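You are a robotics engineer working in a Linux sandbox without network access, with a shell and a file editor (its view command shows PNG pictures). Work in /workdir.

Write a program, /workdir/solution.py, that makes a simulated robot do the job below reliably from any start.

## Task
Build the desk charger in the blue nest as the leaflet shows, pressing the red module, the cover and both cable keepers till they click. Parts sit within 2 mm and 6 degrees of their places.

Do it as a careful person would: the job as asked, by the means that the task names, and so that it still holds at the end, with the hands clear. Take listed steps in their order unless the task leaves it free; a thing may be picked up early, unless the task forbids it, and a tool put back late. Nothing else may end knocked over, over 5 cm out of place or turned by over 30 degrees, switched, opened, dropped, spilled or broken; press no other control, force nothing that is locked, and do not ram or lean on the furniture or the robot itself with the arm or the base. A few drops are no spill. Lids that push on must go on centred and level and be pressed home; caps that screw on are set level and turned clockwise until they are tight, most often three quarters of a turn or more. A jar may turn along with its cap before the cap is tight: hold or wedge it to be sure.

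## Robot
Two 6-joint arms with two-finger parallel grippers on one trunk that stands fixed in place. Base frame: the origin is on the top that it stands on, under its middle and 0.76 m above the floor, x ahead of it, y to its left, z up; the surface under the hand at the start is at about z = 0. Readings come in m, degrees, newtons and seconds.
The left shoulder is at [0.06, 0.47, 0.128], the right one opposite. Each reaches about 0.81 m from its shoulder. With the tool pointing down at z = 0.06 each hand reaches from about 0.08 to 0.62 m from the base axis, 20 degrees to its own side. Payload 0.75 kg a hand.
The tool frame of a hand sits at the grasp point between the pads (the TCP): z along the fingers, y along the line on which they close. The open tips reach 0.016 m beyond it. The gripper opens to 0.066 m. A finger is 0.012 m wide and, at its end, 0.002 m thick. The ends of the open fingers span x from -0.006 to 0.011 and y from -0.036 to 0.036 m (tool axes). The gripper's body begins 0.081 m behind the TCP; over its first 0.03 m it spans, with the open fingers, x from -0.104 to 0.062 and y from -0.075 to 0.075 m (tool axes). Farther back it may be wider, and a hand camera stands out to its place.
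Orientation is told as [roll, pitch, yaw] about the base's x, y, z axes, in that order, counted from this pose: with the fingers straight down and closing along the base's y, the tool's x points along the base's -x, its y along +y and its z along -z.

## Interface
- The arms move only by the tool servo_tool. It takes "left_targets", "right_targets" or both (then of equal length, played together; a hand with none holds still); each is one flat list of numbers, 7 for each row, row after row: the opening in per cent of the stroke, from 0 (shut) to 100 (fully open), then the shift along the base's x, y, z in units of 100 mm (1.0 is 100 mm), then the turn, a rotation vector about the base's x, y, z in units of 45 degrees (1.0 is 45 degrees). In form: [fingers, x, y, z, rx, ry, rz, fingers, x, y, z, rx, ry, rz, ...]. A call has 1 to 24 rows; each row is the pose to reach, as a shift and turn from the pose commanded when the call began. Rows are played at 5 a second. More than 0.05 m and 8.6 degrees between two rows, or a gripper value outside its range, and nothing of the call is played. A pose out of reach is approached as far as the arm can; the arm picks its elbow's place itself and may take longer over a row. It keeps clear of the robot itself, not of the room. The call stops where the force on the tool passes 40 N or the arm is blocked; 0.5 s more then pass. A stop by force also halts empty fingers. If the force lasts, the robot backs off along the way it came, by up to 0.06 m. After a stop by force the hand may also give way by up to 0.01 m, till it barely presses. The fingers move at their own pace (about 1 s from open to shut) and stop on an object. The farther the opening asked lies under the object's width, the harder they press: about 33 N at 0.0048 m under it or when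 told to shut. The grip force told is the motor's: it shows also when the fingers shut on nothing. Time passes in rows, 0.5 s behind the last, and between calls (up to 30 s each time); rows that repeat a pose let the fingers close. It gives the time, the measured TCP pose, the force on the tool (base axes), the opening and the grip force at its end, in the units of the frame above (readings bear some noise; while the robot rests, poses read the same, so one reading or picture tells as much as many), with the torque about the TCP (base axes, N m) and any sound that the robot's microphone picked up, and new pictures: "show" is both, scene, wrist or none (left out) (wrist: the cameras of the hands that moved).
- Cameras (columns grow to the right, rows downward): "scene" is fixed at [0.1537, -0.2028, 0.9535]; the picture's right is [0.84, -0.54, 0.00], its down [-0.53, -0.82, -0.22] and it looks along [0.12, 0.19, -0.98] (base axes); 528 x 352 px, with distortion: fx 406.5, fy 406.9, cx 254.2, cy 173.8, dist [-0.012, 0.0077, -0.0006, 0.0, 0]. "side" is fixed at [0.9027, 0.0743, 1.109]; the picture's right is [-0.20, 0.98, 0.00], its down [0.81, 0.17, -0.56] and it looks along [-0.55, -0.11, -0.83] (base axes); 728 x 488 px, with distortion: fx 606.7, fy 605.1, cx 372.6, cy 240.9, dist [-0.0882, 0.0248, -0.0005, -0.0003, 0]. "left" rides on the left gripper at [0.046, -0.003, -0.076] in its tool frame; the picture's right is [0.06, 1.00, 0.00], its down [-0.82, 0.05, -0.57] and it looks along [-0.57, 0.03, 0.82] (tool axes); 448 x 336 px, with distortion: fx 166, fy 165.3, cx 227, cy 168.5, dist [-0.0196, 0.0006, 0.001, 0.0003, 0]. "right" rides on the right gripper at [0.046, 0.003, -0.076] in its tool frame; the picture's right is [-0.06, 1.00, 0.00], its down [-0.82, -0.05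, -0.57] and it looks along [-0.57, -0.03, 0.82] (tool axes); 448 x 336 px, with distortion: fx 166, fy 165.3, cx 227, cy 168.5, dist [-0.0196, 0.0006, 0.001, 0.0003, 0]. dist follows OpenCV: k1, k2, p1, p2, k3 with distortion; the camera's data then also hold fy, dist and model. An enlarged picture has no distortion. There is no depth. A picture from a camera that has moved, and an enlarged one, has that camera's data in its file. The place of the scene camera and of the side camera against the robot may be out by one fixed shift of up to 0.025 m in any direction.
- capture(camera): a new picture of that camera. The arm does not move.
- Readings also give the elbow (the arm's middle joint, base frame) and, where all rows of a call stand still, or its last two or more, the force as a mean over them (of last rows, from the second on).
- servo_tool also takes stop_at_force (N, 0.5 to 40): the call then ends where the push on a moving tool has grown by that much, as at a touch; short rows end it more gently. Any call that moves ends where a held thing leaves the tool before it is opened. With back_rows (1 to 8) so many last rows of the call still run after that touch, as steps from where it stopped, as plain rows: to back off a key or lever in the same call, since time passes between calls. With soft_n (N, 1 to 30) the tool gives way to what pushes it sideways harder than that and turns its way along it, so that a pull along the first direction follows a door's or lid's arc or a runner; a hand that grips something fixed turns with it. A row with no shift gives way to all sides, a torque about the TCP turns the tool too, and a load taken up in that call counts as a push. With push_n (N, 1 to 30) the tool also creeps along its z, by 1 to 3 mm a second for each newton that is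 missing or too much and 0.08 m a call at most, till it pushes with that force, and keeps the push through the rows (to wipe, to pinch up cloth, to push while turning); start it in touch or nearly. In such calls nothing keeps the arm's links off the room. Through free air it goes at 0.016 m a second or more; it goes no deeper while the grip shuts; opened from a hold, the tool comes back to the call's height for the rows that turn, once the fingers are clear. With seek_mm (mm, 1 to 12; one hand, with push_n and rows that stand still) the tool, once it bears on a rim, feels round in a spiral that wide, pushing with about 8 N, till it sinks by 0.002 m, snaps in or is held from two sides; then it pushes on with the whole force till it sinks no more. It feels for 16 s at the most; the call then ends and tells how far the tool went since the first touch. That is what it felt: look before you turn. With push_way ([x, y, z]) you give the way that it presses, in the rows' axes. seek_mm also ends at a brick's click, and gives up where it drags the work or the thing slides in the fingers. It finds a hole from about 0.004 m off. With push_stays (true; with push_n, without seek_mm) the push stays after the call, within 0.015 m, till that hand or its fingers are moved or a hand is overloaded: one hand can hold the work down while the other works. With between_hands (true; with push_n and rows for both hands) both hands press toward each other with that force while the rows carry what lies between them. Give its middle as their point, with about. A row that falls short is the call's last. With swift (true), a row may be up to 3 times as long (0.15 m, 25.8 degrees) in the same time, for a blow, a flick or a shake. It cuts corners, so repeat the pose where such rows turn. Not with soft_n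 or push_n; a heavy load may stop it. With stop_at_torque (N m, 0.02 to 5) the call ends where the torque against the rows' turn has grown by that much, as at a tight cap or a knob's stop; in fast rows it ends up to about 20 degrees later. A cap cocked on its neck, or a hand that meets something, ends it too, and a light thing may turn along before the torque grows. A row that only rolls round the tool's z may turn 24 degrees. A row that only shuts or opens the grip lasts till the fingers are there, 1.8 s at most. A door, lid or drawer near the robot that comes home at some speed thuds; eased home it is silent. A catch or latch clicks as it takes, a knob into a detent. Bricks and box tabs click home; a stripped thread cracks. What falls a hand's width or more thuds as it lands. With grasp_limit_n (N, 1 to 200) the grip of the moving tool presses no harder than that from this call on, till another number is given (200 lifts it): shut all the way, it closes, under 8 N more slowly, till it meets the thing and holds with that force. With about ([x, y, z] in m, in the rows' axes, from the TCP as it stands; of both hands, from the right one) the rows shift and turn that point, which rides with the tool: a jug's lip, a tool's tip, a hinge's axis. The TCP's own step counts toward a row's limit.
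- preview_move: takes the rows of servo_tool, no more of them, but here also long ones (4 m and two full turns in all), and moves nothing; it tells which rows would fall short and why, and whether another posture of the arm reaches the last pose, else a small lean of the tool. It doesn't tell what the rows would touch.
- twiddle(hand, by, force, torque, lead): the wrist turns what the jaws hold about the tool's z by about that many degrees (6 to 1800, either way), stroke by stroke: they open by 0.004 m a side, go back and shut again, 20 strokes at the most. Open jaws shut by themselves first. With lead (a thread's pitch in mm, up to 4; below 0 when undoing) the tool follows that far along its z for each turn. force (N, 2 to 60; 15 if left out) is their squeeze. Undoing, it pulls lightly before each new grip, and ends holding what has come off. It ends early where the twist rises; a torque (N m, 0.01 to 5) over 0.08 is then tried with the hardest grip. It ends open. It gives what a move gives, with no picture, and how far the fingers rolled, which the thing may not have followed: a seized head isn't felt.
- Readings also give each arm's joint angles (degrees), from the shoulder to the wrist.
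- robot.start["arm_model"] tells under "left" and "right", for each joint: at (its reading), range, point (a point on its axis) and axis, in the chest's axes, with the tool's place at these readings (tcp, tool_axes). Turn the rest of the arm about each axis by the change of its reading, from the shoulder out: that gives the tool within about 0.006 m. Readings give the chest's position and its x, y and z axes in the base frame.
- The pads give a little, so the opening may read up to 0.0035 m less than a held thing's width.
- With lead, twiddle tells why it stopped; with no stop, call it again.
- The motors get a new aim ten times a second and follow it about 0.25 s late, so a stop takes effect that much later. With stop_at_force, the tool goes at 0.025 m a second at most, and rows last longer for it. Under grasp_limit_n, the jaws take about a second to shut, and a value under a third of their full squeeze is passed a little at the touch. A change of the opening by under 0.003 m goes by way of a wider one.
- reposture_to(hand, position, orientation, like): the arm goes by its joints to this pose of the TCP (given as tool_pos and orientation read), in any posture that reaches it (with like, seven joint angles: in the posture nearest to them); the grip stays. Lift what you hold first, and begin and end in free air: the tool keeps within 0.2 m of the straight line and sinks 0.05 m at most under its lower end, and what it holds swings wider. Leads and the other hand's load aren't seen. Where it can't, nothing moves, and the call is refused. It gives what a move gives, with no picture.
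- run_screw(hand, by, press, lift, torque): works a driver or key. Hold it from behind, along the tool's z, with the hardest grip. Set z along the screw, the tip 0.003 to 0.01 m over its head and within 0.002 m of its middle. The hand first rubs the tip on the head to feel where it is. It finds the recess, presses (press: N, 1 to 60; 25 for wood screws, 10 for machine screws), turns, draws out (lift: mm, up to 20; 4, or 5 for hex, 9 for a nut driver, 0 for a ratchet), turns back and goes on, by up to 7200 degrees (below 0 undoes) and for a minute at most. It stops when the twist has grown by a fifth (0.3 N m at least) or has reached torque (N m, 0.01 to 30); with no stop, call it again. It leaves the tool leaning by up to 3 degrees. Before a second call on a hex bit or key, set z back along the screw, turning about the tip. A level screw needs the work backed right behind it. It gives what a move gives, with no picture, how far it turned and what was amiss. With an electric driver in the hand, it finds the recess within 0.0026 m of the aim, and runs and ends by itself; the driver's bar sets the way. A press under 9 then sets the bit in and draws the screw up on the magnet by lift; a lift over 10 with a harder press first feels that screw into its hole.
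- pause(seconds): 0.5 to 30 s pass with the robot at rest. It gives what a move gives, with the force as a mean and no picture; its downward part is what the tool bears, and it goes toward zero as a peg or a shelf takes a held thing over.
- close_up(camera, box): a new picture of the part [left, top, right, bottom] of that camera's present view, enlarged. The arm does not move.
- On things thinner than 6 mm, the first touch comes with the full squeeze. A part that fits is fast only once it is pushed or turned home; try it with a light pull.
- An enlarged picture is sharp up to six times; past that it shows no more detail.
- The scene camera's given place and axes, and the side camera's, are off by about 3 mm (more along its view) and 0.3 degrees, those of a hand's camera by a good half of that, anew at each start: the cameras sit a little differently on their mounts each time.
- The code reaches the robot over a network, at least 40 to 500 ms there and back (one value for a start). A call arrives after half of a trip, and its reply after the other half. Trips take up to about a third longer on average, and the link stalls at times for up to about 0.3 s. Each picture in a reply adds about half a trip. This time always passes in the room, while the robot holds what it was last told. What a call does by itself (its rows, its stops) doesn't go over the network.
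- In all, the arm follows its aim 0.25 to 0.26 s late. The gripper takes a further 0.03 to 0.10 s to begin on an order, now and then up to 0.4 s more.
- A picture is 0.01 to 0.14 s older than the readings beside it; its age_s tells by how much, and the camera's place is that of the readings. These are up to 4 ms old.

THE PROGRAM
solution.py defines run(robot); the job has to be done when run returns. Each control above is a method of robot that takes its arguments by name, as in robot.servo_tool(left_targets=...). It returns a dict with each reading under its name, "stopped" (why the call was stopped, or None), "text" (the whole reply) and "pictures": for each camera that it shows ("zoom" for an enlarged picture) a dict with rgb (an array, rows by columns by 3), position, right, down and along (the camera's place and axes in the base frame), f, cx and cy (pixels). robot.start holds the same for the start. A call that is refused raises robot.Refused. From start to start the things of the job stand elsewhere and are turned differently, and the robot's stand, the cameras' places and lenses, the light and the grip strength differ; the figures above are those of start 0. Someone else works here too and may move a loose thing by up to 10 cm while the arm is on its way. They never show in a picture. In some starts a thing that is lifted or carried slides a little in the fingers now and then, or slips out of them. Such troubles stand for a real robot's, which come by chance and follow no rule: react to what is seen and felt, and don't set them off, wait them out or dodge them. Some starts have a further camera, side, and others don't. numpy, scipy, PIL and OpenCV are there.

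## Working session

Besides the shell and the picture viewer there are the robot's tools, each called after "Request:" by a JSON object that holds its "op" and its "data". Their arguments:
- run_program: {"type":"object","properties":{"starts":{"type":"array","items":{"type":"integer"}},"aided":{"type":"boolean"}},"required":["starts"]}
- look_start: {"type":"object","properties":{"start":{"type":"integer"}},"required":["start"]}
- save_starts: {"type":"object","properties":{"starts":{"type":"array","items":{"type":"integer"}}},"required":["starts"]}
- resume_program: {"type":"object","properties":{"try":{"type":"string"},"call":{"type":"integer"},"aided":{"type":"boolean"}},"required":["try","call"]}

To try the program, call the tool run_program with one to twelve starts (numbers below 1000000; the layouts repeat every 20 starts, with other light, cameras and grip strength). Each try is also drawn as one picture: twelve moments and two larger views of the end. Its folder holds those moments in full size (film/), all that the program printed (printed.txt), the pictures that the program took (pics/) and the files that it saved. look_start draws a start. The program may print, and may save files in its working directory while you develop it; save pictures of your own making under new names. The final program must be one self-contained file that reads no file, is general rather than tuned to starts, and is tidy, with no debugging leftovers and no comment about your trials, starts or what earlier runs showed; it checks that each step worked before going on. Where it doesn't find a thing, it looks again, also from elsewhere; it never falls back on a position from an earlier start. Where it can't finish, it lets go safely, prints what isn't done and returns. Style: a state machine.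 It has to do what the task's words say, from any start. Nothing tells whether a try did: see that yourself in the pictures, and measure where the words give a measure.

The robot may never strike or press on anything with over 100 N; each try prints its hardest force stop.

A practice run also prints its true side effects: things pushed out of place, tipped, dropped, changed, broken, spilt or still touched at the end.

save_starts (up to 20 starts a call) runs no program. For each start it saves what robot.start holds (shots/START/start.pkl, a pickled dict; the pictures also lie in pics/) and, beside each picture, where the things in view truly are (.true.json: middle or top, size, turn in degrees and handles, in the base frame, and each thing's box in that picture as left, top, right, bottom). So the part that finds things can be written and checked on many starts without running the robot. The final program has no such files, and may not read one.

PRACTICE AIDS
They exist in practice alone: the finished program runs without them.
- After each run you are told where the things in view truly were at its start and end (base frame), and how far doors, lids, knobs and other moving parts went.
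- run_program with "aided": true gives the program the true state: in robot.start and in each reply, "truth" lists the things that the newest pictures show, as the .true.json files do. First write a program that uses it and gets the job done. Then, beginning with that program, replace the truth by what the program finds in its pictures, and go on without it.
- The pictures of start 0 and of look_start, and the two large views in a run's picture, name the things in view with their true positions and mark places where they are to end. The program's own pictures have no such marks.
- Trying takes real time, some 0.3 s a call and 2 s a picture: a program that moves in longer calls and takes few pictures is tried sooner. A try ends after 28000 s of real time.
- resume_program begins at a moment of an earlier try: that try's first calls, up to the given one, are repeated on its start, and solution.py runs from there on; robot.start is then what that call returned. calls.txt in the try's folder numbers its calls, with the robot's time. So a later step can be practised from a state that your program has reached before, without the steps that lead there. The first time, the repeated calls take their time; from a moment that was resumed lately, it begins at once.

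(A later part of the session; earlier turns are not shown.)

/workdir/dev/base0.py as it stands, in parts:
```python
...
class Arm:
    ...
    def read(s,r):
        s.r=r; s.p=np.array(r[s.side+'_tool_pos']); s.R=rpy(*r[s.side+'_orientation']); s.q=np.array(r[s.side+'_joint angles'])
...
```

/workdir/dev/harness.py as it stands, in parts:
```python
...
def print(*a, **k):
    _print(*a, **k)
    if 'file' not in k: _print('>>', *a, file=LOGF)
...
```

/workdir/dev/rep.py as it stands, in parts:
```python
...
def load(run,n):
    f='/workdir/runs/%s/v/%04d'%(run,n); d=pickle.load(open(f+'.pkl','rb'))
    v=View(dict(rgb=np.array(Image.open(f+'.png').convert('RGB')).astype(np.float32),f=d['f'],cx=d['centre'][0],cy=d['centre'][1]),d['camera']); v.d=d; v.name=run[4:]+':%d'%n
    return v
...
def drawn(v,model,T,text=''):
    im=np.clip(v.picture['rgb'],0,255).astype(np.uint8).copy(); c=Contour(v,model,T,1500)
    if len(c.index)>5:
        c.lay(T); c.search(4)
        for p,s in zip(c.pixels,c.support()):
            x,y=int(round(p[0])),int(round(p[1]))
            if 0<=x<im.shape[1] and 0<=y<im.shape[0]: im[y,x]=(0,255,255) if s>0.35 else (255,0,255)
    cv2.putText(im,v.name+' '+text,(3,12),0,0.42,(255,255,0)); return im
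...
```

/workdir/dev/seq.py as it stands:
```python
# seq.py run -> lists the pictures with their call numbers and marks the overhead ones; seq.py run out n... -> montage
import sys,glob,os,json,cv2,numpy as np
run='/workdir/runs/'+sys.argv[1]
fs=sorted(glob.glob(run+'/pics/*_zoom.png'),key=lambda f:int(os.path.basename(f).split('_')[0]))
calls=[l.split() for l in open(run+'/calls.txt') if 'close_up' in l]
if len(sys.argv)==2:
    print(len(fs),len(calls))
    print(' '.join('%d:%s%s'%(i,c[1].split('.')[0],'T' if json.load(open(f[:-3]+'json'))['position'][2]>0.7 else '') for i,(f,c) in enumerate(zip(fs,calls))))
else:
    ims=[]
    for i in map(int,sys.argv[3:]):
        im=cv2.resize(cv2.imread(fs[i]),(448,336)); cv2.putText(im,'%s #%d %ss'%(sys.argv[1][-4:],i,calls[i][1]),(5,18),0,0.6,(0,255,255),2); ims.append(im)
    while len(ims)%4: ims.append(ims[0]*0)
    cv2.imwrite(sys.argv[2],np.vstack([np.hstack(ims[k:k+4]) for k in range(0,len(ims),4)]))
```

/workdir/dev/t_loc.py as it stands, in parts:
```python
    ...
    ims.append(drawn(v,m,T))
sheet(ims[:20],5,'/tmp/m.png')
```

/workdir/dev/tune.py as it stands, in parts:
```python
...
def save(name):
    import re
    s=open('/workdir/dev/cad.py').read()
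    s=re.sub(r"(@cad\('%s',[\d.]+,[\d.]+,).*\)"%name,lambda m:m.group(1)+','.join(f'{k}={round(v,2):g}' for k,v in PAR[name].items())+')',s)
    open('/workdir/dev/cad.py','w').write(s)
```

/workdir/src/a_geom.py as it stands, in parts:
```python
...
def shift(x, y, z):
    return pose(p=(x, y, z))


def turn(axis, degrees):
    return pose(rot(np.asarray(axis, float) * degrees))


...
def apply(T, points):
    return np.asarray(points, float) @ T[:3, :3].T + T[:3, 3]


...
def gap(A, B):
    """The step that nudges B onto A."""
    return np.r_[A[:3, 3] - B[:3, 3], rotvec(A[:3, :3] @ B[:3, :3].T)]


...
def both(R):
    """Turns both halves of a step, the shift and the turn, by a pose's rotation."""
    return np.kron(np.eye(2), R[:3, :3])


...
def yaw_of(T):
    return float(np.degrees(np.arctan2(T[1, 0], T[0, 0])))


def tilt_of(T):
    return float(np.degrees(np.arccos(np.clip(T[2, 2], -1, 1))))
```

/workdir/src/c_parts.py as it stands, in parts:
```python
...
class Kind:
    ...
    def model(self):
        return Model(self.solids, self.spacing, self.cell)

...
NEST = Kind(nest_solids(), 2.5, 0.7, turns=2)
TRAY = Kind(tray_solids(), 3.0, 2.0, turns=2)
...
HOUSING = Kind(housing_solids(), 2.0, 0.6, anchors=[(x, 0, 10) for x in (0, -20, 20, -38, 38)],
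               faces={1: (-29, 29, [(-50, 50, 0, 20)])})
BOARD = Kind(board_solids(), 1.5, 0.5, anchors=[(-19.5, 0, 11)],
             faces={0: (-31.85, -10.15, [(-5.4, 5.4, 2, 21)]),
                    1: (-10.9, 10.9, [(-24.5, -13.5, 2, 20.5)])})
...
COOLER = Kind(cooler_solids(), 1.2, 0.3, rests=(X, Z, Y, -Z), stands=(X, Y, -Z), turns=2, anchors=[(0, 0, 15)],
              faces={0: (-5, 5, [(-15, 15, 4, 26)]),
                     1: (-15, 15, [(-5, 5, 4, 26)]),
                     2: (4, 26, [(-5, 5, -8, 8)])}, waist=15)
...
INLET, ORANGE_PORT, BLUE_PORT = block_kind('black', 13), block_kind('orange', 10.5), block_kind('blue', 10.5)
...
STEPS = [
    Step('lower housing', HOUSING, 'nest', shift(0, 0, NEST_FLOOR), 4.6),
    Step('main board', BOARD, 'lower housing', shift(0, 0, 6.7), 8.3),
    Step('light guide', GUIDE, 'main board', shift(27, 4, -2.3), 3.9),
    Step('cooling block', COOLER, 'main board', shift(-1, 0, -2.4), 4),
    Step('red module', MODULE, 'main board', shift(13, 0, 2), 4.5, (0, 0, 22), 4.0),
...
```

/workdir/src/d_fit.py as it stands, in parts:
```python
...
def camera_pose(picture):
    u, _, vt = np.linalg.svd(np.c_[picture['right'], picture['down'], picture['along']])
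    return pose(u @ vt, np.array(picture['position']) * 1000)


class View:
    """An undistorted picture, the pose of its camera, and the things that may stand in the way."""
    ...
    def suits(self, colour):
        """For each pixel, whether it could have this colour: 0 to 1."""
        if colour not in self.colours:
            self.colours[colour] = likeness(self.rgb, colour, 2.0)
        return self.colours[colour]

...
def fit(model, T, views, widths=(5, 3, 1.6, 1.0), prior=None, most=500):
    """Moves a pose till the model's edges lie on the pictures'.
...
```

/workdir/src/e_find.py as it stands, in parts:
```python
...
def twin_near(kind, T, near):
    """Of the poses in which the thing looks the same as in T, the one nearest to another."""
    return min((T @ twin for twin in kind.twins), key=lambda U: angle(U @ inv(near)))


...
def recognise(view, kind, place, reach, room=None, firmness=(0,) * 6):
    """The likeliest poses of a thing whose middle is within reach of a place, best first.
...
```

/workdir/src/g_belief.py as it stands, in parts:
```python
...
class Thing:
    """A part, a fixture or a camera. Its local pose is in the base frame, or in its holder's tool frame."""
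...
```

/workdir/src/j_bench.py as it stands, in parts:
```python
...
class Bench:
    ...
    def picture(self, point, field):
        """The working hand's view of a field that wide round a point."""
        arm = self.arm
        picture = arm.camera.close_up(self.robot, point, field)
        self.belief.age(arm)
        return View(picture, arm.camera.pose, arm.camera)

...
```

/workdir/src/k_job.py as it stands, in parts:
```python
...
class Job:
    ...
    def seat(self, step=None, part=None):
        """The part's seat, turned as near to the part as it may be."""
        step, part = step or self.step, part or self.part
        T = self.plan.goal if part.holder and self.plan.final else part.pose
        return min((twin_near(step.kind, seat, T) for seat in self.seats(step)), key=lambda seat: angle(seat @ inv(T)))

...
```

View /workdir/dev/look_1074b.png

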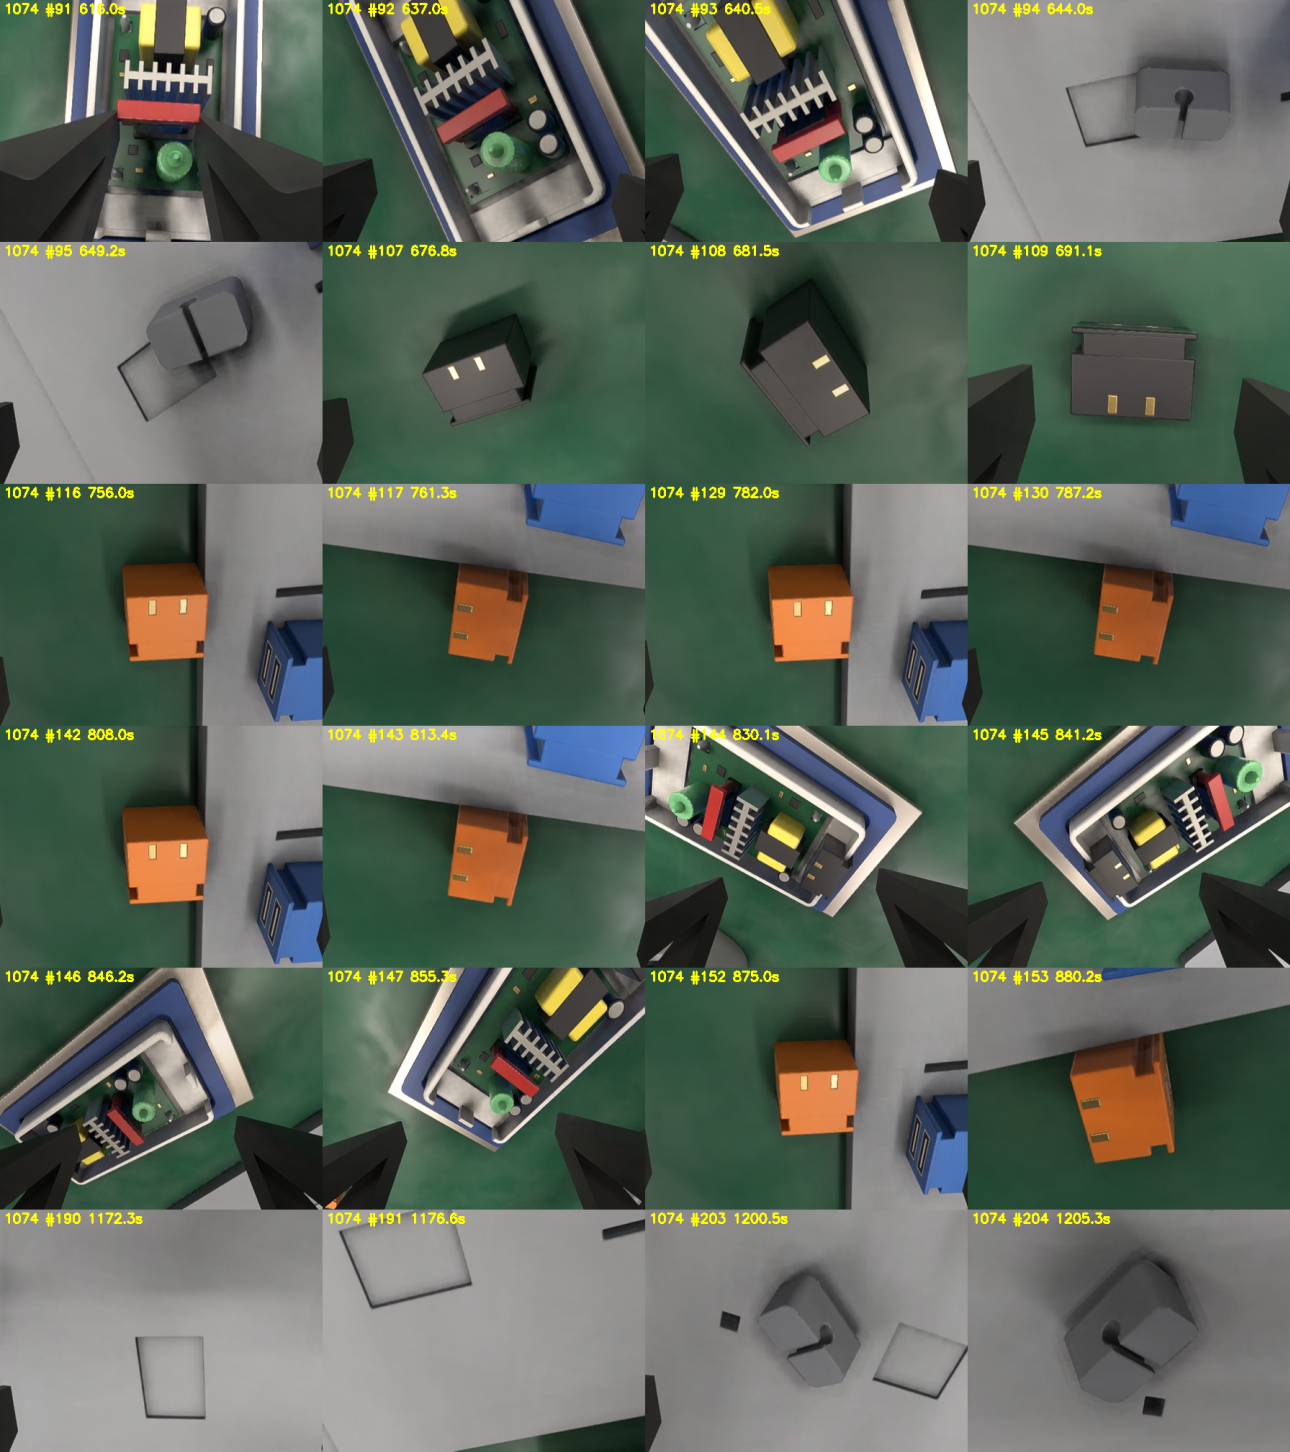

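```bash
cd /workdir && grep -n "def locate" -A42 src/j_bench.py; grep -n "def shade" -A14 src/j_bench.py; grep -n "def refute" -A16 src/j_bench.py; grep -n "^def weighed" -A32 src/e_find.py; grep -n "^def vantage" -A30 src/j_bench.py; grep -n "def view_of" -A14 src/j_bench.py; grep -n "^def \|^class \|^Sighting" src/e_find.py; grep -n "def picture" -A16 src/j_bench.py; grep -n "def brightened" -A12 src/d_fit.py
```

```text
287:    def locate(self, part, place, reach, trust):
288-        """Looks at a place from two sides or more, and tells whether the part lies there.
289-
290-        trust: how much it counts that the part is believed to be turned as it is.
291-        """
292-        kind, model = part.kind, part.kind.model
293-        unsure = [other for other in filter(self.over_nest, self.parts) if other.kind is GUIDE or other in self.loose()]
294-        room, views, rivals = self.room(part, *unsure), [], []
295-        likes = [other for other in self.fitted.values() if other.kind is kind]
296-        fallen = model.size < 60 and (reach > 20 or self.over_nest(part))
297-        for count in range(1, 5):
298-            part.local = shift(*(place - part.middle)) @ part.local
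299-            views.append(self.view_of(place, 125 + 0.45 * model.size, 1.1 * model.size + 2 * reach, views))
300-            self.shade(views[-1], part)
301-            found = recognise(views[-1], kind, place, reach, room)
302-            found += recognise_fallen(views[-1], kind, place, reach, room) if fallen else []
303-            fresh = [seen.T for seen in sorted(found, key=lambda seen: -seen.score)
304-                     if not any(self.overlap(other, apply(seen.T, model.middle), kind) for other in likes)]
305-            earlier = [rival[-1].T for _, rival in rivals]
306-            rivals = weighed(views, kind, fresh[:3] + earlier + fresh[3:], part.pose, trust)
307-            merit, best = rivals[0] if rivals else (0, [])
308-            need = max([0.54 if kind in SHELLS else 0.42] + [0.72 * seen.support for seen in best])
309-            good = [(view, seen) for view, seen in zip(views, best)
310-                    if seen.support > need and seen.colour > 0.55 and not room.buries(model, seen.T)]
311-            if not good or good[-1][0] is not views[-1]:
312-                if count - len(good) > 1:
313-                    return False
314-                continue
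315-            if not fallen or best[-1].score > 0.15:
316-                place, reach = apply(best[-1].T, model.middle), 7
317-            clear = len(good) > 1 and (len(rivals) < 2 or merit - rivals[1][0] > 0.15)
318-            if clear or count == 4 and len(good) >= (2 if fallen else 1):
319-                self.adopt(part, *zip(*good))
320-                return True
321-        return False
322-
323-    def find_fixture(self, view, fixture):
324-        """Finds the tray or the nest in a top view."""
325-        kind, rivals = fixture.kind, []
326-        view.refresh()
327-        for place in likely_places(view, kind, 5):
328-            near = view.crop(place, kind.model.size + 170)
329-            rivals += recognise(near, kind, place, 55, None, (0, 0, 0, 99, 99, 0))[:1]
131:    def shade(self, view, thing):
132-        """Tells the view where its camera is, and what may stand before the thing."""
133-        view.refresh()
134-        eye, middle, arm = view.camera[:3, 3], thing.middle, view.source.holder
135-        fingers = arm.fingers() if arm and thing.kind not in FINGERS.values() else []
136-        view.blockers = [(finger.kind.model, finger.pose) for finger in fingers]
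137-        for other in [self.tray, self.nest] + self.parts:
138-            share = np.clip((other.middle - eye) @ (middle - eye) / ((middle - eye) @ (middle - eye)), 0, 1)
139-            distance = np.linalg.norm(eye + share * (middle - eye) - other.middle)
140-            if other is not thing and distance < (other.kind.model.size + thing.kind.model.size) / 2:
141-                view.blockers.append((other.kind.model, other.pose))
142-
143-    def track(self, view, thing, slack=None, need=0.4, along=()):
144-        """Corrects the belief by a view of a thing, and tells if it was seen.
145-
360:    def refute(self, part):
361-        """Takes in that the part is not where it seemed to be."""
362-        self.refuted.append((part.kind, part.middle))
363-        self.lose(part)
364-
365-    def judge(self, view, part):
366-        """How well a view bears out that a part lies near where it is believed to be."""
367-        self.shade(view, part)
368-        near = view.crop(part.middle, part.kind.model.size + 30)
369-        return Sighting(near, part.kind.model, self.belief.sight(near, view.source, part, sliding(1, 2))[0])
370-
371-    def scan(self, view, wanted=None):
372-        """Checks the loose parts that a top view shows, and looks in it for the missing ones.
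373-
374-        wanted: a kind that is favoured, and for which others of its looks may have been mistaken.
375-        """
376-        view.refresh()
187:def weighed(views, kind, poses, expected, trust):
188-    """Rival accounts of how a thing lies, best first; each is a sighting in each view, near one of the poses.
189-
190-    The trust is added to the merit of an account in which the thing is turned as expected.
191-    """
192-    model = kind.model
193-
194-    def sighted(view, T, mm):
195-        middle, doubt = apply(T, model.middle), np.diag([mm ** 2] * 3 + [3.0 ** 2] * 3)
196-        for ray in (unit(middle - other.camera[:3, 3]) for other in (view, views[-1])):
197-            doubt[:3, :3] += 2 * mm ** 2 * np.outer(ray, ray)
198-        doubt = lever(T[:3, 3] - middle) @ doubt @ lever(T[:3, 3] - middle).T
199-        starts = [T] + [anneal(model, T, view, doubt, seed) for seed in range(2)]
200-        fits = [fit(model, start, [view], (2.5, 1.6, 1.0), (T, np.linalg.inv(doubt)), 300) for start in starts]
201-        return Sighting(view, model, max(fits, key=lambda found: found[1])[0])
202-
203-    def merit(rival):
204-        turned = angle(twin_near(kind, rival[-1].T, expected) @ inv(expected))
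205-        return sum(seen.score for seen in rival) + trust * (turned < 35)
206-
207-    rivals = [[sighted(view, T, 1.8) for view in views] for T in distinct(kind, poses, 5)]
208-    for best in sorted(rivals, key=merit)[-1:]:
209-        rivals += [[sighted(view, seen.T @ flip, 0.7) for view, seen in zip(views, best)] for flip in kind.flips]
210-    rivals.sort(key=merit, reverse=True)
211-    kept = distinct(kind, [rival[-1].T for rival in rivals], 3)
212-    return [(merit(rival), rival) for rival in rivals if any(rival[-1].T is T for T in kept)]
213-
214-
215-def silhouette(view, points, margin):
216-    """The pixels within the margin, in mm, of the hull of some points."""
217-    hull = cv2.convexHull(view.project(points)[0].astype(np.int32))
218-    mask = cv2.fillConvexPoly(np.zeros(view.shape[::-1], np.uint8), hull, 1)
219-    size = np.ones((2 * round(abs(margin) * view.f / view.camera[2, 3]) + 1,) * 2)
119:    def view_of(self, point, distance, field, earlier=()):
120-        """Goes where the hand's camera sees the point, from another side than in the earlier views, and looks."""
121-        rays = [unit(point - view.camera[:3, 3]) for view in earlier]
122-        room = self.room()
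123-        for farther in (0, 30, 70):
124-            tool = vantage(self.arm, point, distance + farther, room, rays)
125-            if tool is not None:
126-                self.arm.opening = Arm.STROKE
127-                self.go(tool)
128-                return self.picture(point, field)
129-        raise Trouble('there is no place to look from')
130-
131-    def shade(self, view, thing):
132-        """Tells the view where its camera is, and what may stand before the thing."""
133-        view.refresh()
29:def likeness(rgb, colour, lenience=1.0):
41:def colour_match(view, model, T):
60:class Sighting:
84:def lying_ways(kind, step, rests=None):
93:def twin_near(kind, T, near):
98:def distinct(kind, poses, most):
111:def edge_widths(size):
116:def recognise(view, kind, place, reach, room=None, firmness=(0,) * 6):
151:def colour_patches(view, model, place, reach, room):
167:def recognise_fallen(view, kind, place, reach, room):
187:def weighed(views, kind, poses, expected, trust):
215:def silhouette(view, points, margin):
223:def foreign(view, tray):
234:def likely_places(view, kind, most, strange=None):
112:    def picture(self, point, field):
113-        """The working hand's view of a field that wide round a point."""
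114-        arm = self.arm
115-        picture = arm.camera.close_up(self.robot, point, field)
116-        self.belief.age(arm)
117-        return View(picture, arm.camera.pose, arm.camera)
118-
119-    def view_of(self, point, distance, field, earlier=()):
120-        """Goes where the hand's camera sees the point, from another side than in the earlier views, and looks."""
121-        rays = [unit(point - view.camera[:3, 3]) for view in earlier]
122-        room = self.room()
123-        for farther in (0, 30, 70):
124-            tool = vantage(self.arm, point, distance + farther, room, rays)
125-            if tool is not None:
126-                self.arm.opening = Arm.STROKE
127-                self.go(tool)
128-                return self.picture(point, field)
38:    def brightened(self):
39-        """The same view with more gain, if it is dark."""
40-        gain = np.clip(120 / max(np.median(self.rgb), 1), 1, 2.5)
41-        return View(dict(self.picture, rgb=self.picture['rgb'] * gain), self.camera, self.source)
42-
43-    def suits(self, colour):
44-        """For each pixel, whether it could have this colour: 0 to 1."""
45-        if colour not in self.colours:
46-            self.colours[colour] = likeness(self.rgb, colour, 2.0)
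47-        return self.colours[colour]
48-
49-    def project(self, points):
50-        """The pixels at which points show, and their depths."""
```

```bash
cd /workdir && sed -n 1,135p src/e_find.py
```

```text
# ---------------------------------------------------------------- recognising things

# For each colour: its hue and how far that may be off, and its ranges of saturation and value.
# In a model, a second word after the colour marks a detail that counts on its own.
SHADES = {
    'black': (0, 180, 0.0, 0.3, 0.0, 0.36),
    'grey': (0, 180, 0.0, 0.2, 0.14, 0.68),
    'metal': (0, 180, 0.0, 0.24, 0.12, 1.0),
    'steel': (0, 180, 0.0, 0.24, 0.33, 1.0),
    'white': (0, 180, 0.0, 0.24, 0.4, 1.0),
    'blue': (219, 12, 0.3, 1.0, 0.15, 1.0),
    'navy': (223, 12, 0.28, 1.0, 0.15, 0.85),
    'red': (0, 10, 0.35, 1.0, 0.15, 1.0),
    'orange': (24, 8, 0.5, 1.0, 0.2, 1.0),
    'gold': (42, 14, 0.25, 1.0, 0.3, 1.0),
    'yellow': (53, 10, 0.38, 1.0, 0.2, 1.0),
    'green': (134, 18, 0.2, 1.0, 0.1, 0.9),
    'mint': (124, 16, 0.27, 0.6, 0.3, 1.0),
    'brass': (88, 51, 0.25, 1.0, 0.1, 1.0),
    'gleam': (45, 40, 0.03, 0.3, 0.7, 1.0),
    'glare': (0, 180, 0.0, 0.27, 0.8, 1.0),
}
# How some colours look where they mirror the lamps, and how much that counts.
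SHEENS = {'black': ('grey', 0.7), 'gold': ('gleam', 1.0), 'brass': ('glare', 1.0)}


def likeness(rgb, colour, lenience=1.0):
    """How well each pixel, in an array of rows, suits the colour: 0 to 1."""
    colour = colour.split()[0]
    hue, off, s0, s1, v0, v1 = SHADES[colour]
    h, s, v = np.moveaxis(cv2.cvtColor(rgb / np.float32(255), cv2.COLOR_RGB2HSV), -1, 0)
    miss = np.maximum.reduce([(np.abs((h - hue + 180) % 360 - 180) - off) / 10, (s0 - s) / 0.1,
                              (s - s1) / 0.1 * np.minimum(v / 0.25 / lenience, 1) ** 2, (v0 - v) / 0.1,
                              (np.minimum(v, 1) - v1) / 0.1])
    sheen, credit = SHEENS.get(colour, (None, 0))
    return np.clip(1 - miss / lenience, credit and credit * likeness(rgb, sheen, lenience), 1)


def colour_match(view, model, T):
    """The share of the visible surface that has the right colour, and a bonus for each colour seen."""
    eye = apply(inv(T), view.camera[:3, 3])
    index = model.faces_seen(eye)
    index = index[view.free(apply(T, model.skin[index]))]
    if len(index) < 5:
        return 0.0, 0.0
    rgb = view.sample(view.rgb, view.project(apply(T, model.skin[index]))[0][None])
    weight = (model.skin_normal[index] * unit(eye - model.skin[index])).sum(1)
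    total, bonus = 0.0, 0.0
    for k, colour in enumerate(model.colours):
        mine = model.skin_colour[index] == k
        if mine.any():
            match, area = likeness(rgb[:, mine], colour)[0] @ weight[mine], weight[mine].sum()
            total += match
            bonus += (match / area - 0.5) * min(1.0, area / 4) * (4 if 'pad' in colour else 1)
    return total / weight.sum(), bonus


class Sighting:
    """A pose of a thing, and how well one picture bears it out.

    share: how much of its edges is in view. support: how much of that is found.
    colour: how much of its surface has the right colour. score: all of this in one number.
    """

    def __init__(self, view, model, T):
        self.T, self.support, self.colour, self.score = T, 0.0, 0.0, -9.0
        contour = Contour(view, model, T, 700)
        self.share = contour.share
        if len(contour.index) > 5:
            contour.lay(T)
            contour.search(4)
            found, lengths = contour.support(), contour.weight * contour.length / contour.weight.sum()
            self.support = found @ lengths / contour.length
            self.colour, bonus = colour_match(view, model, T)
            for k, colour in enumerate(model.colours):
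                detail = lengths * (contour.colours == k).any(1) * (' ' in colour)
                bonus += 2.5 * (found - 0.4) @ detail / max(detail.sum(), 14)
            extent = np.sqrt(contour.length / (5 * model.size))
            self.score = (self.support - 0.3) * extent + 0.5 * (self.colour - 1) + 0.1 * bonus


def lying_ways(kind, step, rests=None):
    """The distinct rotations in which the thing may rest on a level surface."""
    ways = []
    for up in kind.rests if rests is None else rests:
        period = 360 / len(kind.twins) if abs(up[2]) > 0.5 else 360
        ways += [rot(Z * yaw) @ aligning(up, Z) for yaw in np.arange(0, period, step)]
    return ways


def twin_near(kind, T, near):
    """Of the poses in which the thing looks the same as in T, the one nearest to another."""
    return min((T @ twin for twin in kind.twins), key=lambda U: angle(U @ inv(near)))


def distinct(kind, poses, most):
    """The first so many of the poses that are not much the same as an earlier one."""
    kept = []
    for T in poses:
        middle = apply(T, kind.model.middle)
        if all(np.linalg.norm(middle - apply(U, kind.model.middle)) > 0.25 * kind.model.size
               or angle(twin_near(kind, T, U) @ inv(U)) > 17 for U in kept):
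            kept.append(T)
        if len(kept) == most:
            break
    return kept


def edge_widths(size):
    """The rounds of a fit that starts far off, for a thing that is so many pixels large."""
    return [width for width in (14, 9, 6, 4, 2.5, 1.6) if width < 0.04 * size] + [1.0]


def recognise(view, kind, place, reach, room=None, firmness=(0,) * 6):
    """The likeliest poses of a thing whose middle is within reach of a place, best first.

    room: what the thing may lie or lean on; without it, it is flat on the table.
    firmness: for each axis, how much the fit keeps to the resting pose that it starts from.
    """
    model, floors = kind.model, room.floors(place, reach + 0.3 * kind.model.size) if room else [0]
    scale = view.f / view.project(np.array([place[0], place[1], max(floors)]))[1]
    matcher, widths = Matcher(view, 80 / (scale * model.size)), edge_widths(scale * model.size)

    def matched(poses, span, most):
        ranked = matcher.ranked(model, poses, span * scale)
        return distinct(kind, (T for T in ranked if not room or room.bears(model, T)), most)

    def fitted(poses):
        hold = np.diag(np.add([0.02, 0.02, 0.05, 0.02, 0.02, 0.01], firmness))
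        doubt = np.diag(np.square([1, 1, 1.3, 1.2, 1.2, 3]))
        for rank, T in enumerate(poses):
            fits = [fit(model, T, [view], widths, (T, hold), 300)]
            if rank < 4 and not any(firmness):
```

```bash
cd /workdir && export OMP_NUM_THREADS=1 OPENBLAS_NUM_THREADS=1; cat > dev/t_74.py <<'EOF'
exec(open('/workdir/dev/rep.py').read())
def pics(run): return sorted(glob.glob('/workdir/runs/%s/pics/*_zoom.png'%run),key=lambda f:int(os.path.basename(f).split('_')[0]))
def vw(f):
    e=json.load(open(f[:-3]+'json')); e['rgb']=np.array(Image.open(f).convert('RGB')).astype(np.float32)
    v=View(e,camera_pose(e)); v.name=os.path.basename(f); return v
fs=pics('041_start1074'); tray=Thing(TRAY,shift(395,28,0)@turn(Z,90)); ims=[]
grey=vw(fs[116]).rgb[20:120,330:430].reshape(-1,3).mean(0); print('tray',grey)
for i in (116,117,130,143,152,153):
    v=vw(fs[i]); raw=v.rgb; v.picture['rgb']=v.picture['rgb']*grey.mean()/grey; n=v.name; v=View(v.picture,v.camera); v.name=n
    m=v.suits('orange')>0.5; yy,xx=np.nonzero(m)
    ray=v.camera[:3,:3]@np.r_[(np.array([xx.mean(),yy.mean()])-v.centre)/v.f,1]; p=v.camera[:3,3]+ray*(13-v.camera[2,3])/ray[2]
    hs=lambda a:np.percentile(cv2.cvtColor(a[m][None].astype(np.float32)/255,cv2.COLOR_RGB2HSV)[0,:,0],[10,50,90])
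    print(i,'hue raw',hs(raw),'balanced',hs(v.rgb),'place',p)
    f=recognise(v,ORANGE_PORT,p,14,None)
    for s in f[:3]: print('    sup %.2f col %.2f score %.2f tilt %.0f yaw %.0f'%(s.support,s.colour,s.score,tilt_of(s.T),yaw_of(s.T)),apply(s.T,ORANGE_PORT.model.middle))
    ims.append(drawn(v,ORANGE_PORT.model,f[0].T))
# cooling block of 1094 against its board
fs=pics('041_start1094'); H=shift(175,-54,16)@turn(Z,74); B=H@STEPS[1].seat
for i in (114,128):
    v=vw(fs[i]); n=recognise(v,NEST,np.array([175,-53,11.]),25,None)[0]; N=twin_near(NEST,n.T,H)
    h=fit(HOUSING.model,N@STEPS[0].seat,[v],(4,2.5,1.6,1.0),(N@STEPS[0].seat,np.eye(6)*0.3))[0]
    parts={s.name:(s.kind.model,(h if s.base=='lower housing' else h@STEPS[1].seat)@s.seat) for s in STEPS[1:8]}
    v.blockers=[(HOUSING.model,h)]+[p for k,p in parts.items() if k!='main board']
    b,sb,_=fit(BOARD.model,parts['main board'][1],[v],(4,2.5,1.6,1.0),(parts['main board'][1],np.eye(6)*0.3))
    v.blockers=[(HOUSING.model,h)]+[p for k,p in parts.items() if k!='cooling block']; seat=b@STEPS[3].seat
    c,sc,_=fit(COOLER.model,seat,[v],(4,2.5,1.6,1.0),(seat,np.eye(6)*0.05)); mid=shift(*COOLER.model.middle)
    print('1094',i,'support board %.2f cooler %.2f'%(sb,sc),'misfit',both(seat).T@gap(c@mid,seat@mid)); ims.append(drawn(v,COOLER.model,c))
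ims=[cv2.resize(i,(448,336)) for i in ims]
Image.fromarray(np.vstack([np.hstack(ims[:4]),np.hstack(ims[4:])])).save('/workdir/dev/look_74fit.png')
EOF
timeout 200 python dev/t_74.py; sed -n 222,236p src/j_bench.py; grep -n "balance(" src/*.py; grep -n "gain" src/*.py; grep -n "^def vantage" -A22 src/h_plan.py; sed -n 371,425p src/j_bench.py
```

```text
tray [145.79 144.17 143.07]
116 hue raw [22.57 23.54 25.98] balanced [22.81 23.8  26.28] place [277.8  141.39  13.  ]
    sup 0.78 col 1.00 score 0.80 tilt 4 yaw -89 [277.23 142.61  15.01]
    sup 0.79 col 0.97 score 0.49 tilt 176 yaw -89 [277.19 142.67  15.11]
    sup 0.57 col 0.97 score 0.32 tilt 88 yaw -89 [277.22 142.72  15.19]
117 hue raw [19.59 22.08 23.77] balanced [19.75 22.32 24.03] place [275.56 137.68  13.  ]
    sup 0.62 col 0.83 score 0.51 tilt 4 yaw -90 [280.34 138.77  17.42]
    sup 0.46 col 0.95 score 0.23 tilt 93 yaw -161 [269.37 136.49   1.21]
    sup 0.53 col 0.94 score 0.22 tilt 82 yaw 19 [269.37 136.49   1.24]
130 hue raw [19.35 22.14 23.8 ] balanced [19.51 22.38 24.07] place [275.51 137.73  13.  ]
    sup 0.60 col 0.83 score 0.47 tilt 4 yaw -90 [280.31 138.78  17.46]
    sup 0.61 col 0.83 score 0.24 tilt 176 yaw -90 [280.25 138.72  17.34]
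    sup 0.55 col 0.94 score 0.23 tilt 82 yaw -163 [269.24 136.55   1.14]
143 hue raw [19.26 22.   23.72] balanced [19.42 22.24 23.98] place [275.55 137.94  13.  ]
    sup 0.59 col 0.85 score 0.50 tilt 4 yaw -90 [280.03 139.08  17.18]
    sup 0.56 col 0.96 score 0.26 tilt 82 yaw -159 [269.36 136.64   1.03]
    sup 0.61 col 0.85 score 0.25 tilt 176 yaw -90 [280.1  139.09  17.23]
152 hue raw [22.53 23.43 25.94] balanced [22.76 23.69 26.24] place [277.59 141.44  13.  ]
    sup 0.78 col 1.00 score 0.81 tilt 4 yaw -89 [276.94 142.73  15.12]
    sup 0.79 col 0.97 score 0.50 tilt 176 yaw -89 [276.93 142.77  15.2 ]
    sup 0.60 col 0.98 score 0.35 tilt 92 yaw -89 [276.91 142.8   15.23]
153 hue raw [19.33 23.69 24.53] balanced [19.49 23.95 24.81] place [275.38 139.84  13.  ]
    sup 0.62 col 0.85 score 0.56 tilt 5 yaw -90 [279.09 138.64  16.31]
    sup 0.56 col 0.91 score 0.22 tilt 80 yaw 176 [273.38 139.36   9.86]
    sup 0.47 col 0.96 score 0.19 tilt 87 yaw 20 [268.43 140.66   0.04]
1094 114 support board 0.52 cooler 0.50 misfit [-1.18  0.62 -0.76  2.32  4.23 -0.31]
1094 128 support board 0.53 cooler 0.55 misfit [-0.21 -0.15 -0.69  0.69  1.31  0.11]
    def balance(self, view):
        """Learns a camera's colour cast from the grey tray, and returns the view without it."""
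        self.shade(view, self.tray)
        top = apply(self.tray.pose, TRAY.model.skin[TRAY.model.skin_normal[:, 2] > 0.9][::20])
        pixels = view.project(top[view.free(top)])[0]
        if len(pixels) < 50:
            return view
        grey = np.median(view.sample(view.rgb, pixels[None])[0], axis=0)
        change = np.clip((0.985, 1, 1.015) * grey[1:2] / grey, 0.9, 1.1).astype(np.float32)
        view.source.gain = view.source.gain * change
        return View(dict(view.picture, rgb=view.picture['rgb'] * change), view.camera, view.source)

    def calibrate(self):
        """Learns the working arm's errors from views of the nest, the tray and its own fingers."""
        arm, tray, views = self.arm, self.tray, []
src/j_bench.py:222:    def balance(self, view):
src/j_bench.py:250:        self.balance(view)
src/j_bench.py:347:            return self.balance(view)
src/k_job.py:135:        view = bench.balance(view)
src/d_fit.py:39:        """The same view with more gain, if it is dark."""
src/d_fit.py:40:        gain = np.clip(120 / max(np.median(self.rgb), 1), 1, 2.5)
src/d_fit.py:41:        return View(dict(self.picture, rgb=self.picture['rgb'] * gain), self.camera, self.source)
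src/f_arm.py:222:        """Makes the commanded pose a known one again; the hand has to be in free air."""
src/g_belief.py:24:    """A fixed camera or a hand's; gain takes out its colour cast."""
src/g_belief.py:29:        self.shape, self.gain = np.array(picture['rgb'].shape[1::-1]), np.ones(3, np.float32)
src/g_belief.py:40:        return dict(picture, rgb=picture['rgb'] * self.gain)
src/g_belief.py:103:        """The covariance of the thing's pose against the other's, if it may have moved by the slack."""
src/g_belief.py:117:            gain = self.P @ H.T @ np.linalg.solve(np.eye(6) + info @ H @ self.P @ H.T, info)
src/g_belief.py:118:            step = gain @ (axes @ gap(frame @ relative, now) + H @ moved) - moved
src/g_belief.py:124:        self.P -= gain @ H @ self.P
src/j_bench.py:66:        """Counts a step's part as loose again. What is built on it rides along till it is back in place."""
src/j_bench.py:231:        view.source.gain = view.source.gain * change
src/k_job.py:442:        """Measures the part against the work from two sides."""
292:def vantage(arm, point, distance, room, earlier):
293-    """A tool pose whose camera sees the point from that far, if possible from another side than the earlier rays."""
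294-    heading = np.degrees(np.arctan2(*(point - arm.shoulder)[1::-1]))
295-    R = np.array([rot(Z * heading) @ rot(Y * -lean) @ rot(Z * roll) @ rot(Y * tip) @ DOWN
296-                  for lean in (0, 12, 24, 36, 48) for roll in range(-160, 161, 20) for tip in (-12, 0, 12)])
297-    sight = unit(np.array([-0.3, 0.0, 1.0]))
298-    tools = pose(R, point - R @ (arm.mount[:3, 3] + distance * sight))
299-    rays = R @ sight
300-    slant = np.degrees(np.arccos(-rays[:, 2]))
301-    cost = arm.strain(tools) + ((slant - (26 if distance < 200 else 10)) / 20) ** 2
302-    cost += np.abs(arm.aim(tools) - arm.joints)[:, 3:].max(1) / 250
303-    for ray in earlier:
304-        cost += 3 * np.clip(1 - np.degrees(np.arccos(np.clip(rays @ ray, -1, 1))) / 42, 0, 1)
305-    lines = point - rays[:, None] * np.arange(22.0, 80, 4)[:, None]
306-    cost += 2 * (room.clearance(lines, 4, True) < 4)
307-    hand = placed(tools, hand_points(round(Arm.STROKE)))
308-    cost[(room.clearance(hand, 8, True) < 12) | (room.fence(hand).min(1) < 7)] = np.inf
309-    return tools[cost.argmin()] if np.isfinite(cost.min()) else None
    def scan(self, view, wanted=None):
        """Checks the loose parts that a top view shows, and looks in it for the missing ones.

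        wanted: a kind that is favoured, and for which others of its looks may have been mistaken.
        """
        view.refresh()
        for part in self.loose():
            seen = self.judge(view, part)
            doubtful = seen.support < 0.3 or seen.colour < 0.4 or (part.kind in LOOK_ALIKE and wanted in LOOK_ALIKE)
            if doubtful and seen.share > 0.7 and not self.over_nest(part):
                self.lose(part)
        spots = view.on_level(np.moveaxis(np.indices(view.shape[::-1])[::-1], 0, -1), 0)
        strange = foreign(view, self.tray) & (self.room().fence(spots) > 0)
        for thing in [self.nest] + self.parts:
            strange &= ~silhouette(view, apply(thing.pose, thing.kind.model.hull), 3)
        for large in (True, False, False):
            kinds = dict.fromkeys(part.kind for part in self.missing if (part.kind.model.size > 60) == large)
            offers = [offer for kind in kinds for offer in self.offers(view, kind, strange)]
            for _, kind, T in sorted(offers, key=lambda offer: -offer[0] - 0.2 * (offer[1] is wanted)):
                part = next((part for part in self.missing if part.kind is kind), None)
                hull = apply(T, kind.model.hull)
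                if part and not any(self.overlap(other, apply(T, kind.model.middle), kind) for other in self.parts):
                    self.enter(part, T, view.source)
                    strange &= ~silhouette(view, hull, 3)
        if view.source in self.overheads:
            self.unexplained = view, strange
        self.map_clutter()

    def map_clutter(self):
        """Works out how high unknown things may stand, from the patches that nothing explains in the last top view."""
        view, strange = self.unexplained
        view.refresh()
        for part in self.loose():
            strange &= ~silhouette(view, apply(part.pose, part.kind.model.hull), 3)
        patches = cv2.morphologyEx(strange.astype(np.uint8), cv2.MORPH_OPEN, np.ones((7, 7)))
        labels = cv2.connectedComponents(patches)[1]
        bulky = np.isin(labels, labels[cv2.erode(patches, np.ones((15, 15))) > 0]).astype(np.uint8)
        cells = np.float32([(0, 0), (500, 0), (0, 500)])
        self.clutter = np.zeros(Room.SHAPE, np.float32)
        for height in range(3, CLUTTER_TOP + 1, 3):
            pixels = view.project(np.c_[cells[:, ::-1] + Room.CORNER + 0.5, [height] * 3])[0]
            warp = cv2.getAffineTransform(np.float32(pixels), cells)
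            self.clutter[cv2.warpAffine(bulky, warp, Room.SHAPE[::-1]) > 0] = height

    @staticmethod
    def overlap(thing, middle, kind):
        """Whether a part of this kind, with its middle there, would be inside the thing."""
        model, local = thing.kind.model, apply(inv(thing.pose), middle)
        return np.linalg.norm(local - np.clip(local, model.low, model.high)) < 0.16 * kind.model.size

    def enter(self, part, T, camera):
        """Takes in that a missing part seems to be at this pose."""
        part.local = T
        self.belief.admit(part, spread(30, 10))
        self.belief.assume(part, camera, T, spread(1.5, 4))
```

View /workdir/dev/look_74fit.png

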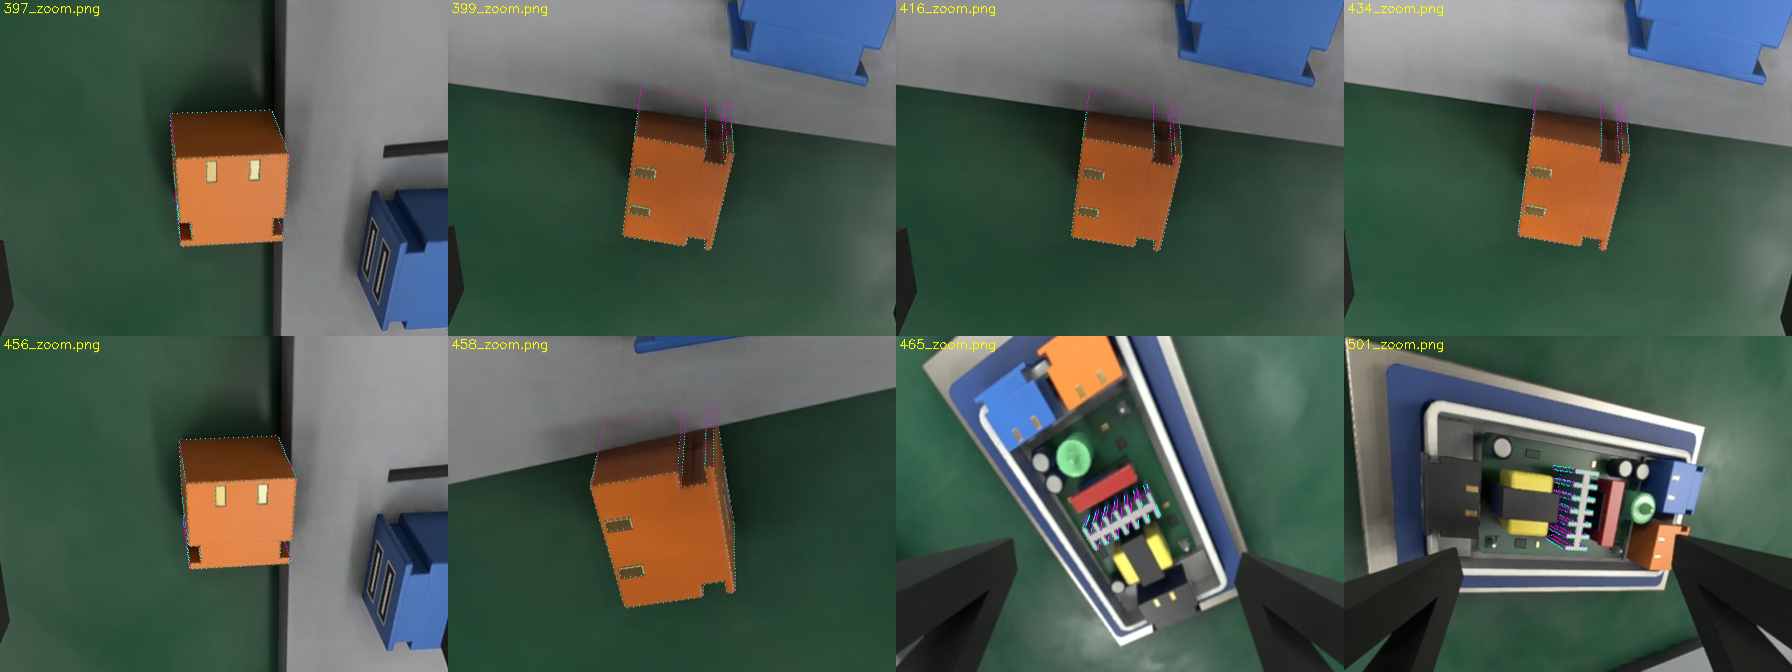

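```bash
cd /workdir && python - <<'EOF'
import subprocess,cv2,numpy as np,glob
rows=[]
for s,first in ((1072,69),(1085,55)):
    seq=subprocess.check_output(['python','dev/seq.py','041_start%d'%s],text=True).splitlines()[1].split()
    after=next(i for i in range(first,len(seq)) if 'T' not in seq[i])
    subprocess.check_call(['python','dev/seq.py','041_start%d'%s,'/tmp/m.png']+[str(i) for i in list(range(first-5,first))+[after,after+1,after+2]])
    rows.append(cv2.imread('/tmp/m.png'))
cv2.imwrite('dev/look_searches.png',cv2.resize(np.vstack(rows),None,fx=0.65,fy=0.65,interpolation=cv2.INTER_AREA))
ims=[]
for d in sorted(glob.glob('runs/041_*')):
    im=cv2.resize(cv2.imread(sorted(glob.glob(d+'/film/*.png'))[-1]),(480,320),interpolation=cv2.INTER_AREA); cv2.putText(im,d[-4:],(5,22),0,0.7,(0,255,255),2); ims.append(im)
cv2.imwrite('dev/look_ends041.png',np.vstack([np.hstack(ims[k:k+3]) for k in range(0,12,3)]))
EOF
cmp solution.py bak/final_041.py && cmp solution.py runs/041_start1070/solution.py && echo same; grep -n -i -E "open\(|truth|pickle|imwrite|CONFIG|harness" solution.py
```

```text
same
```

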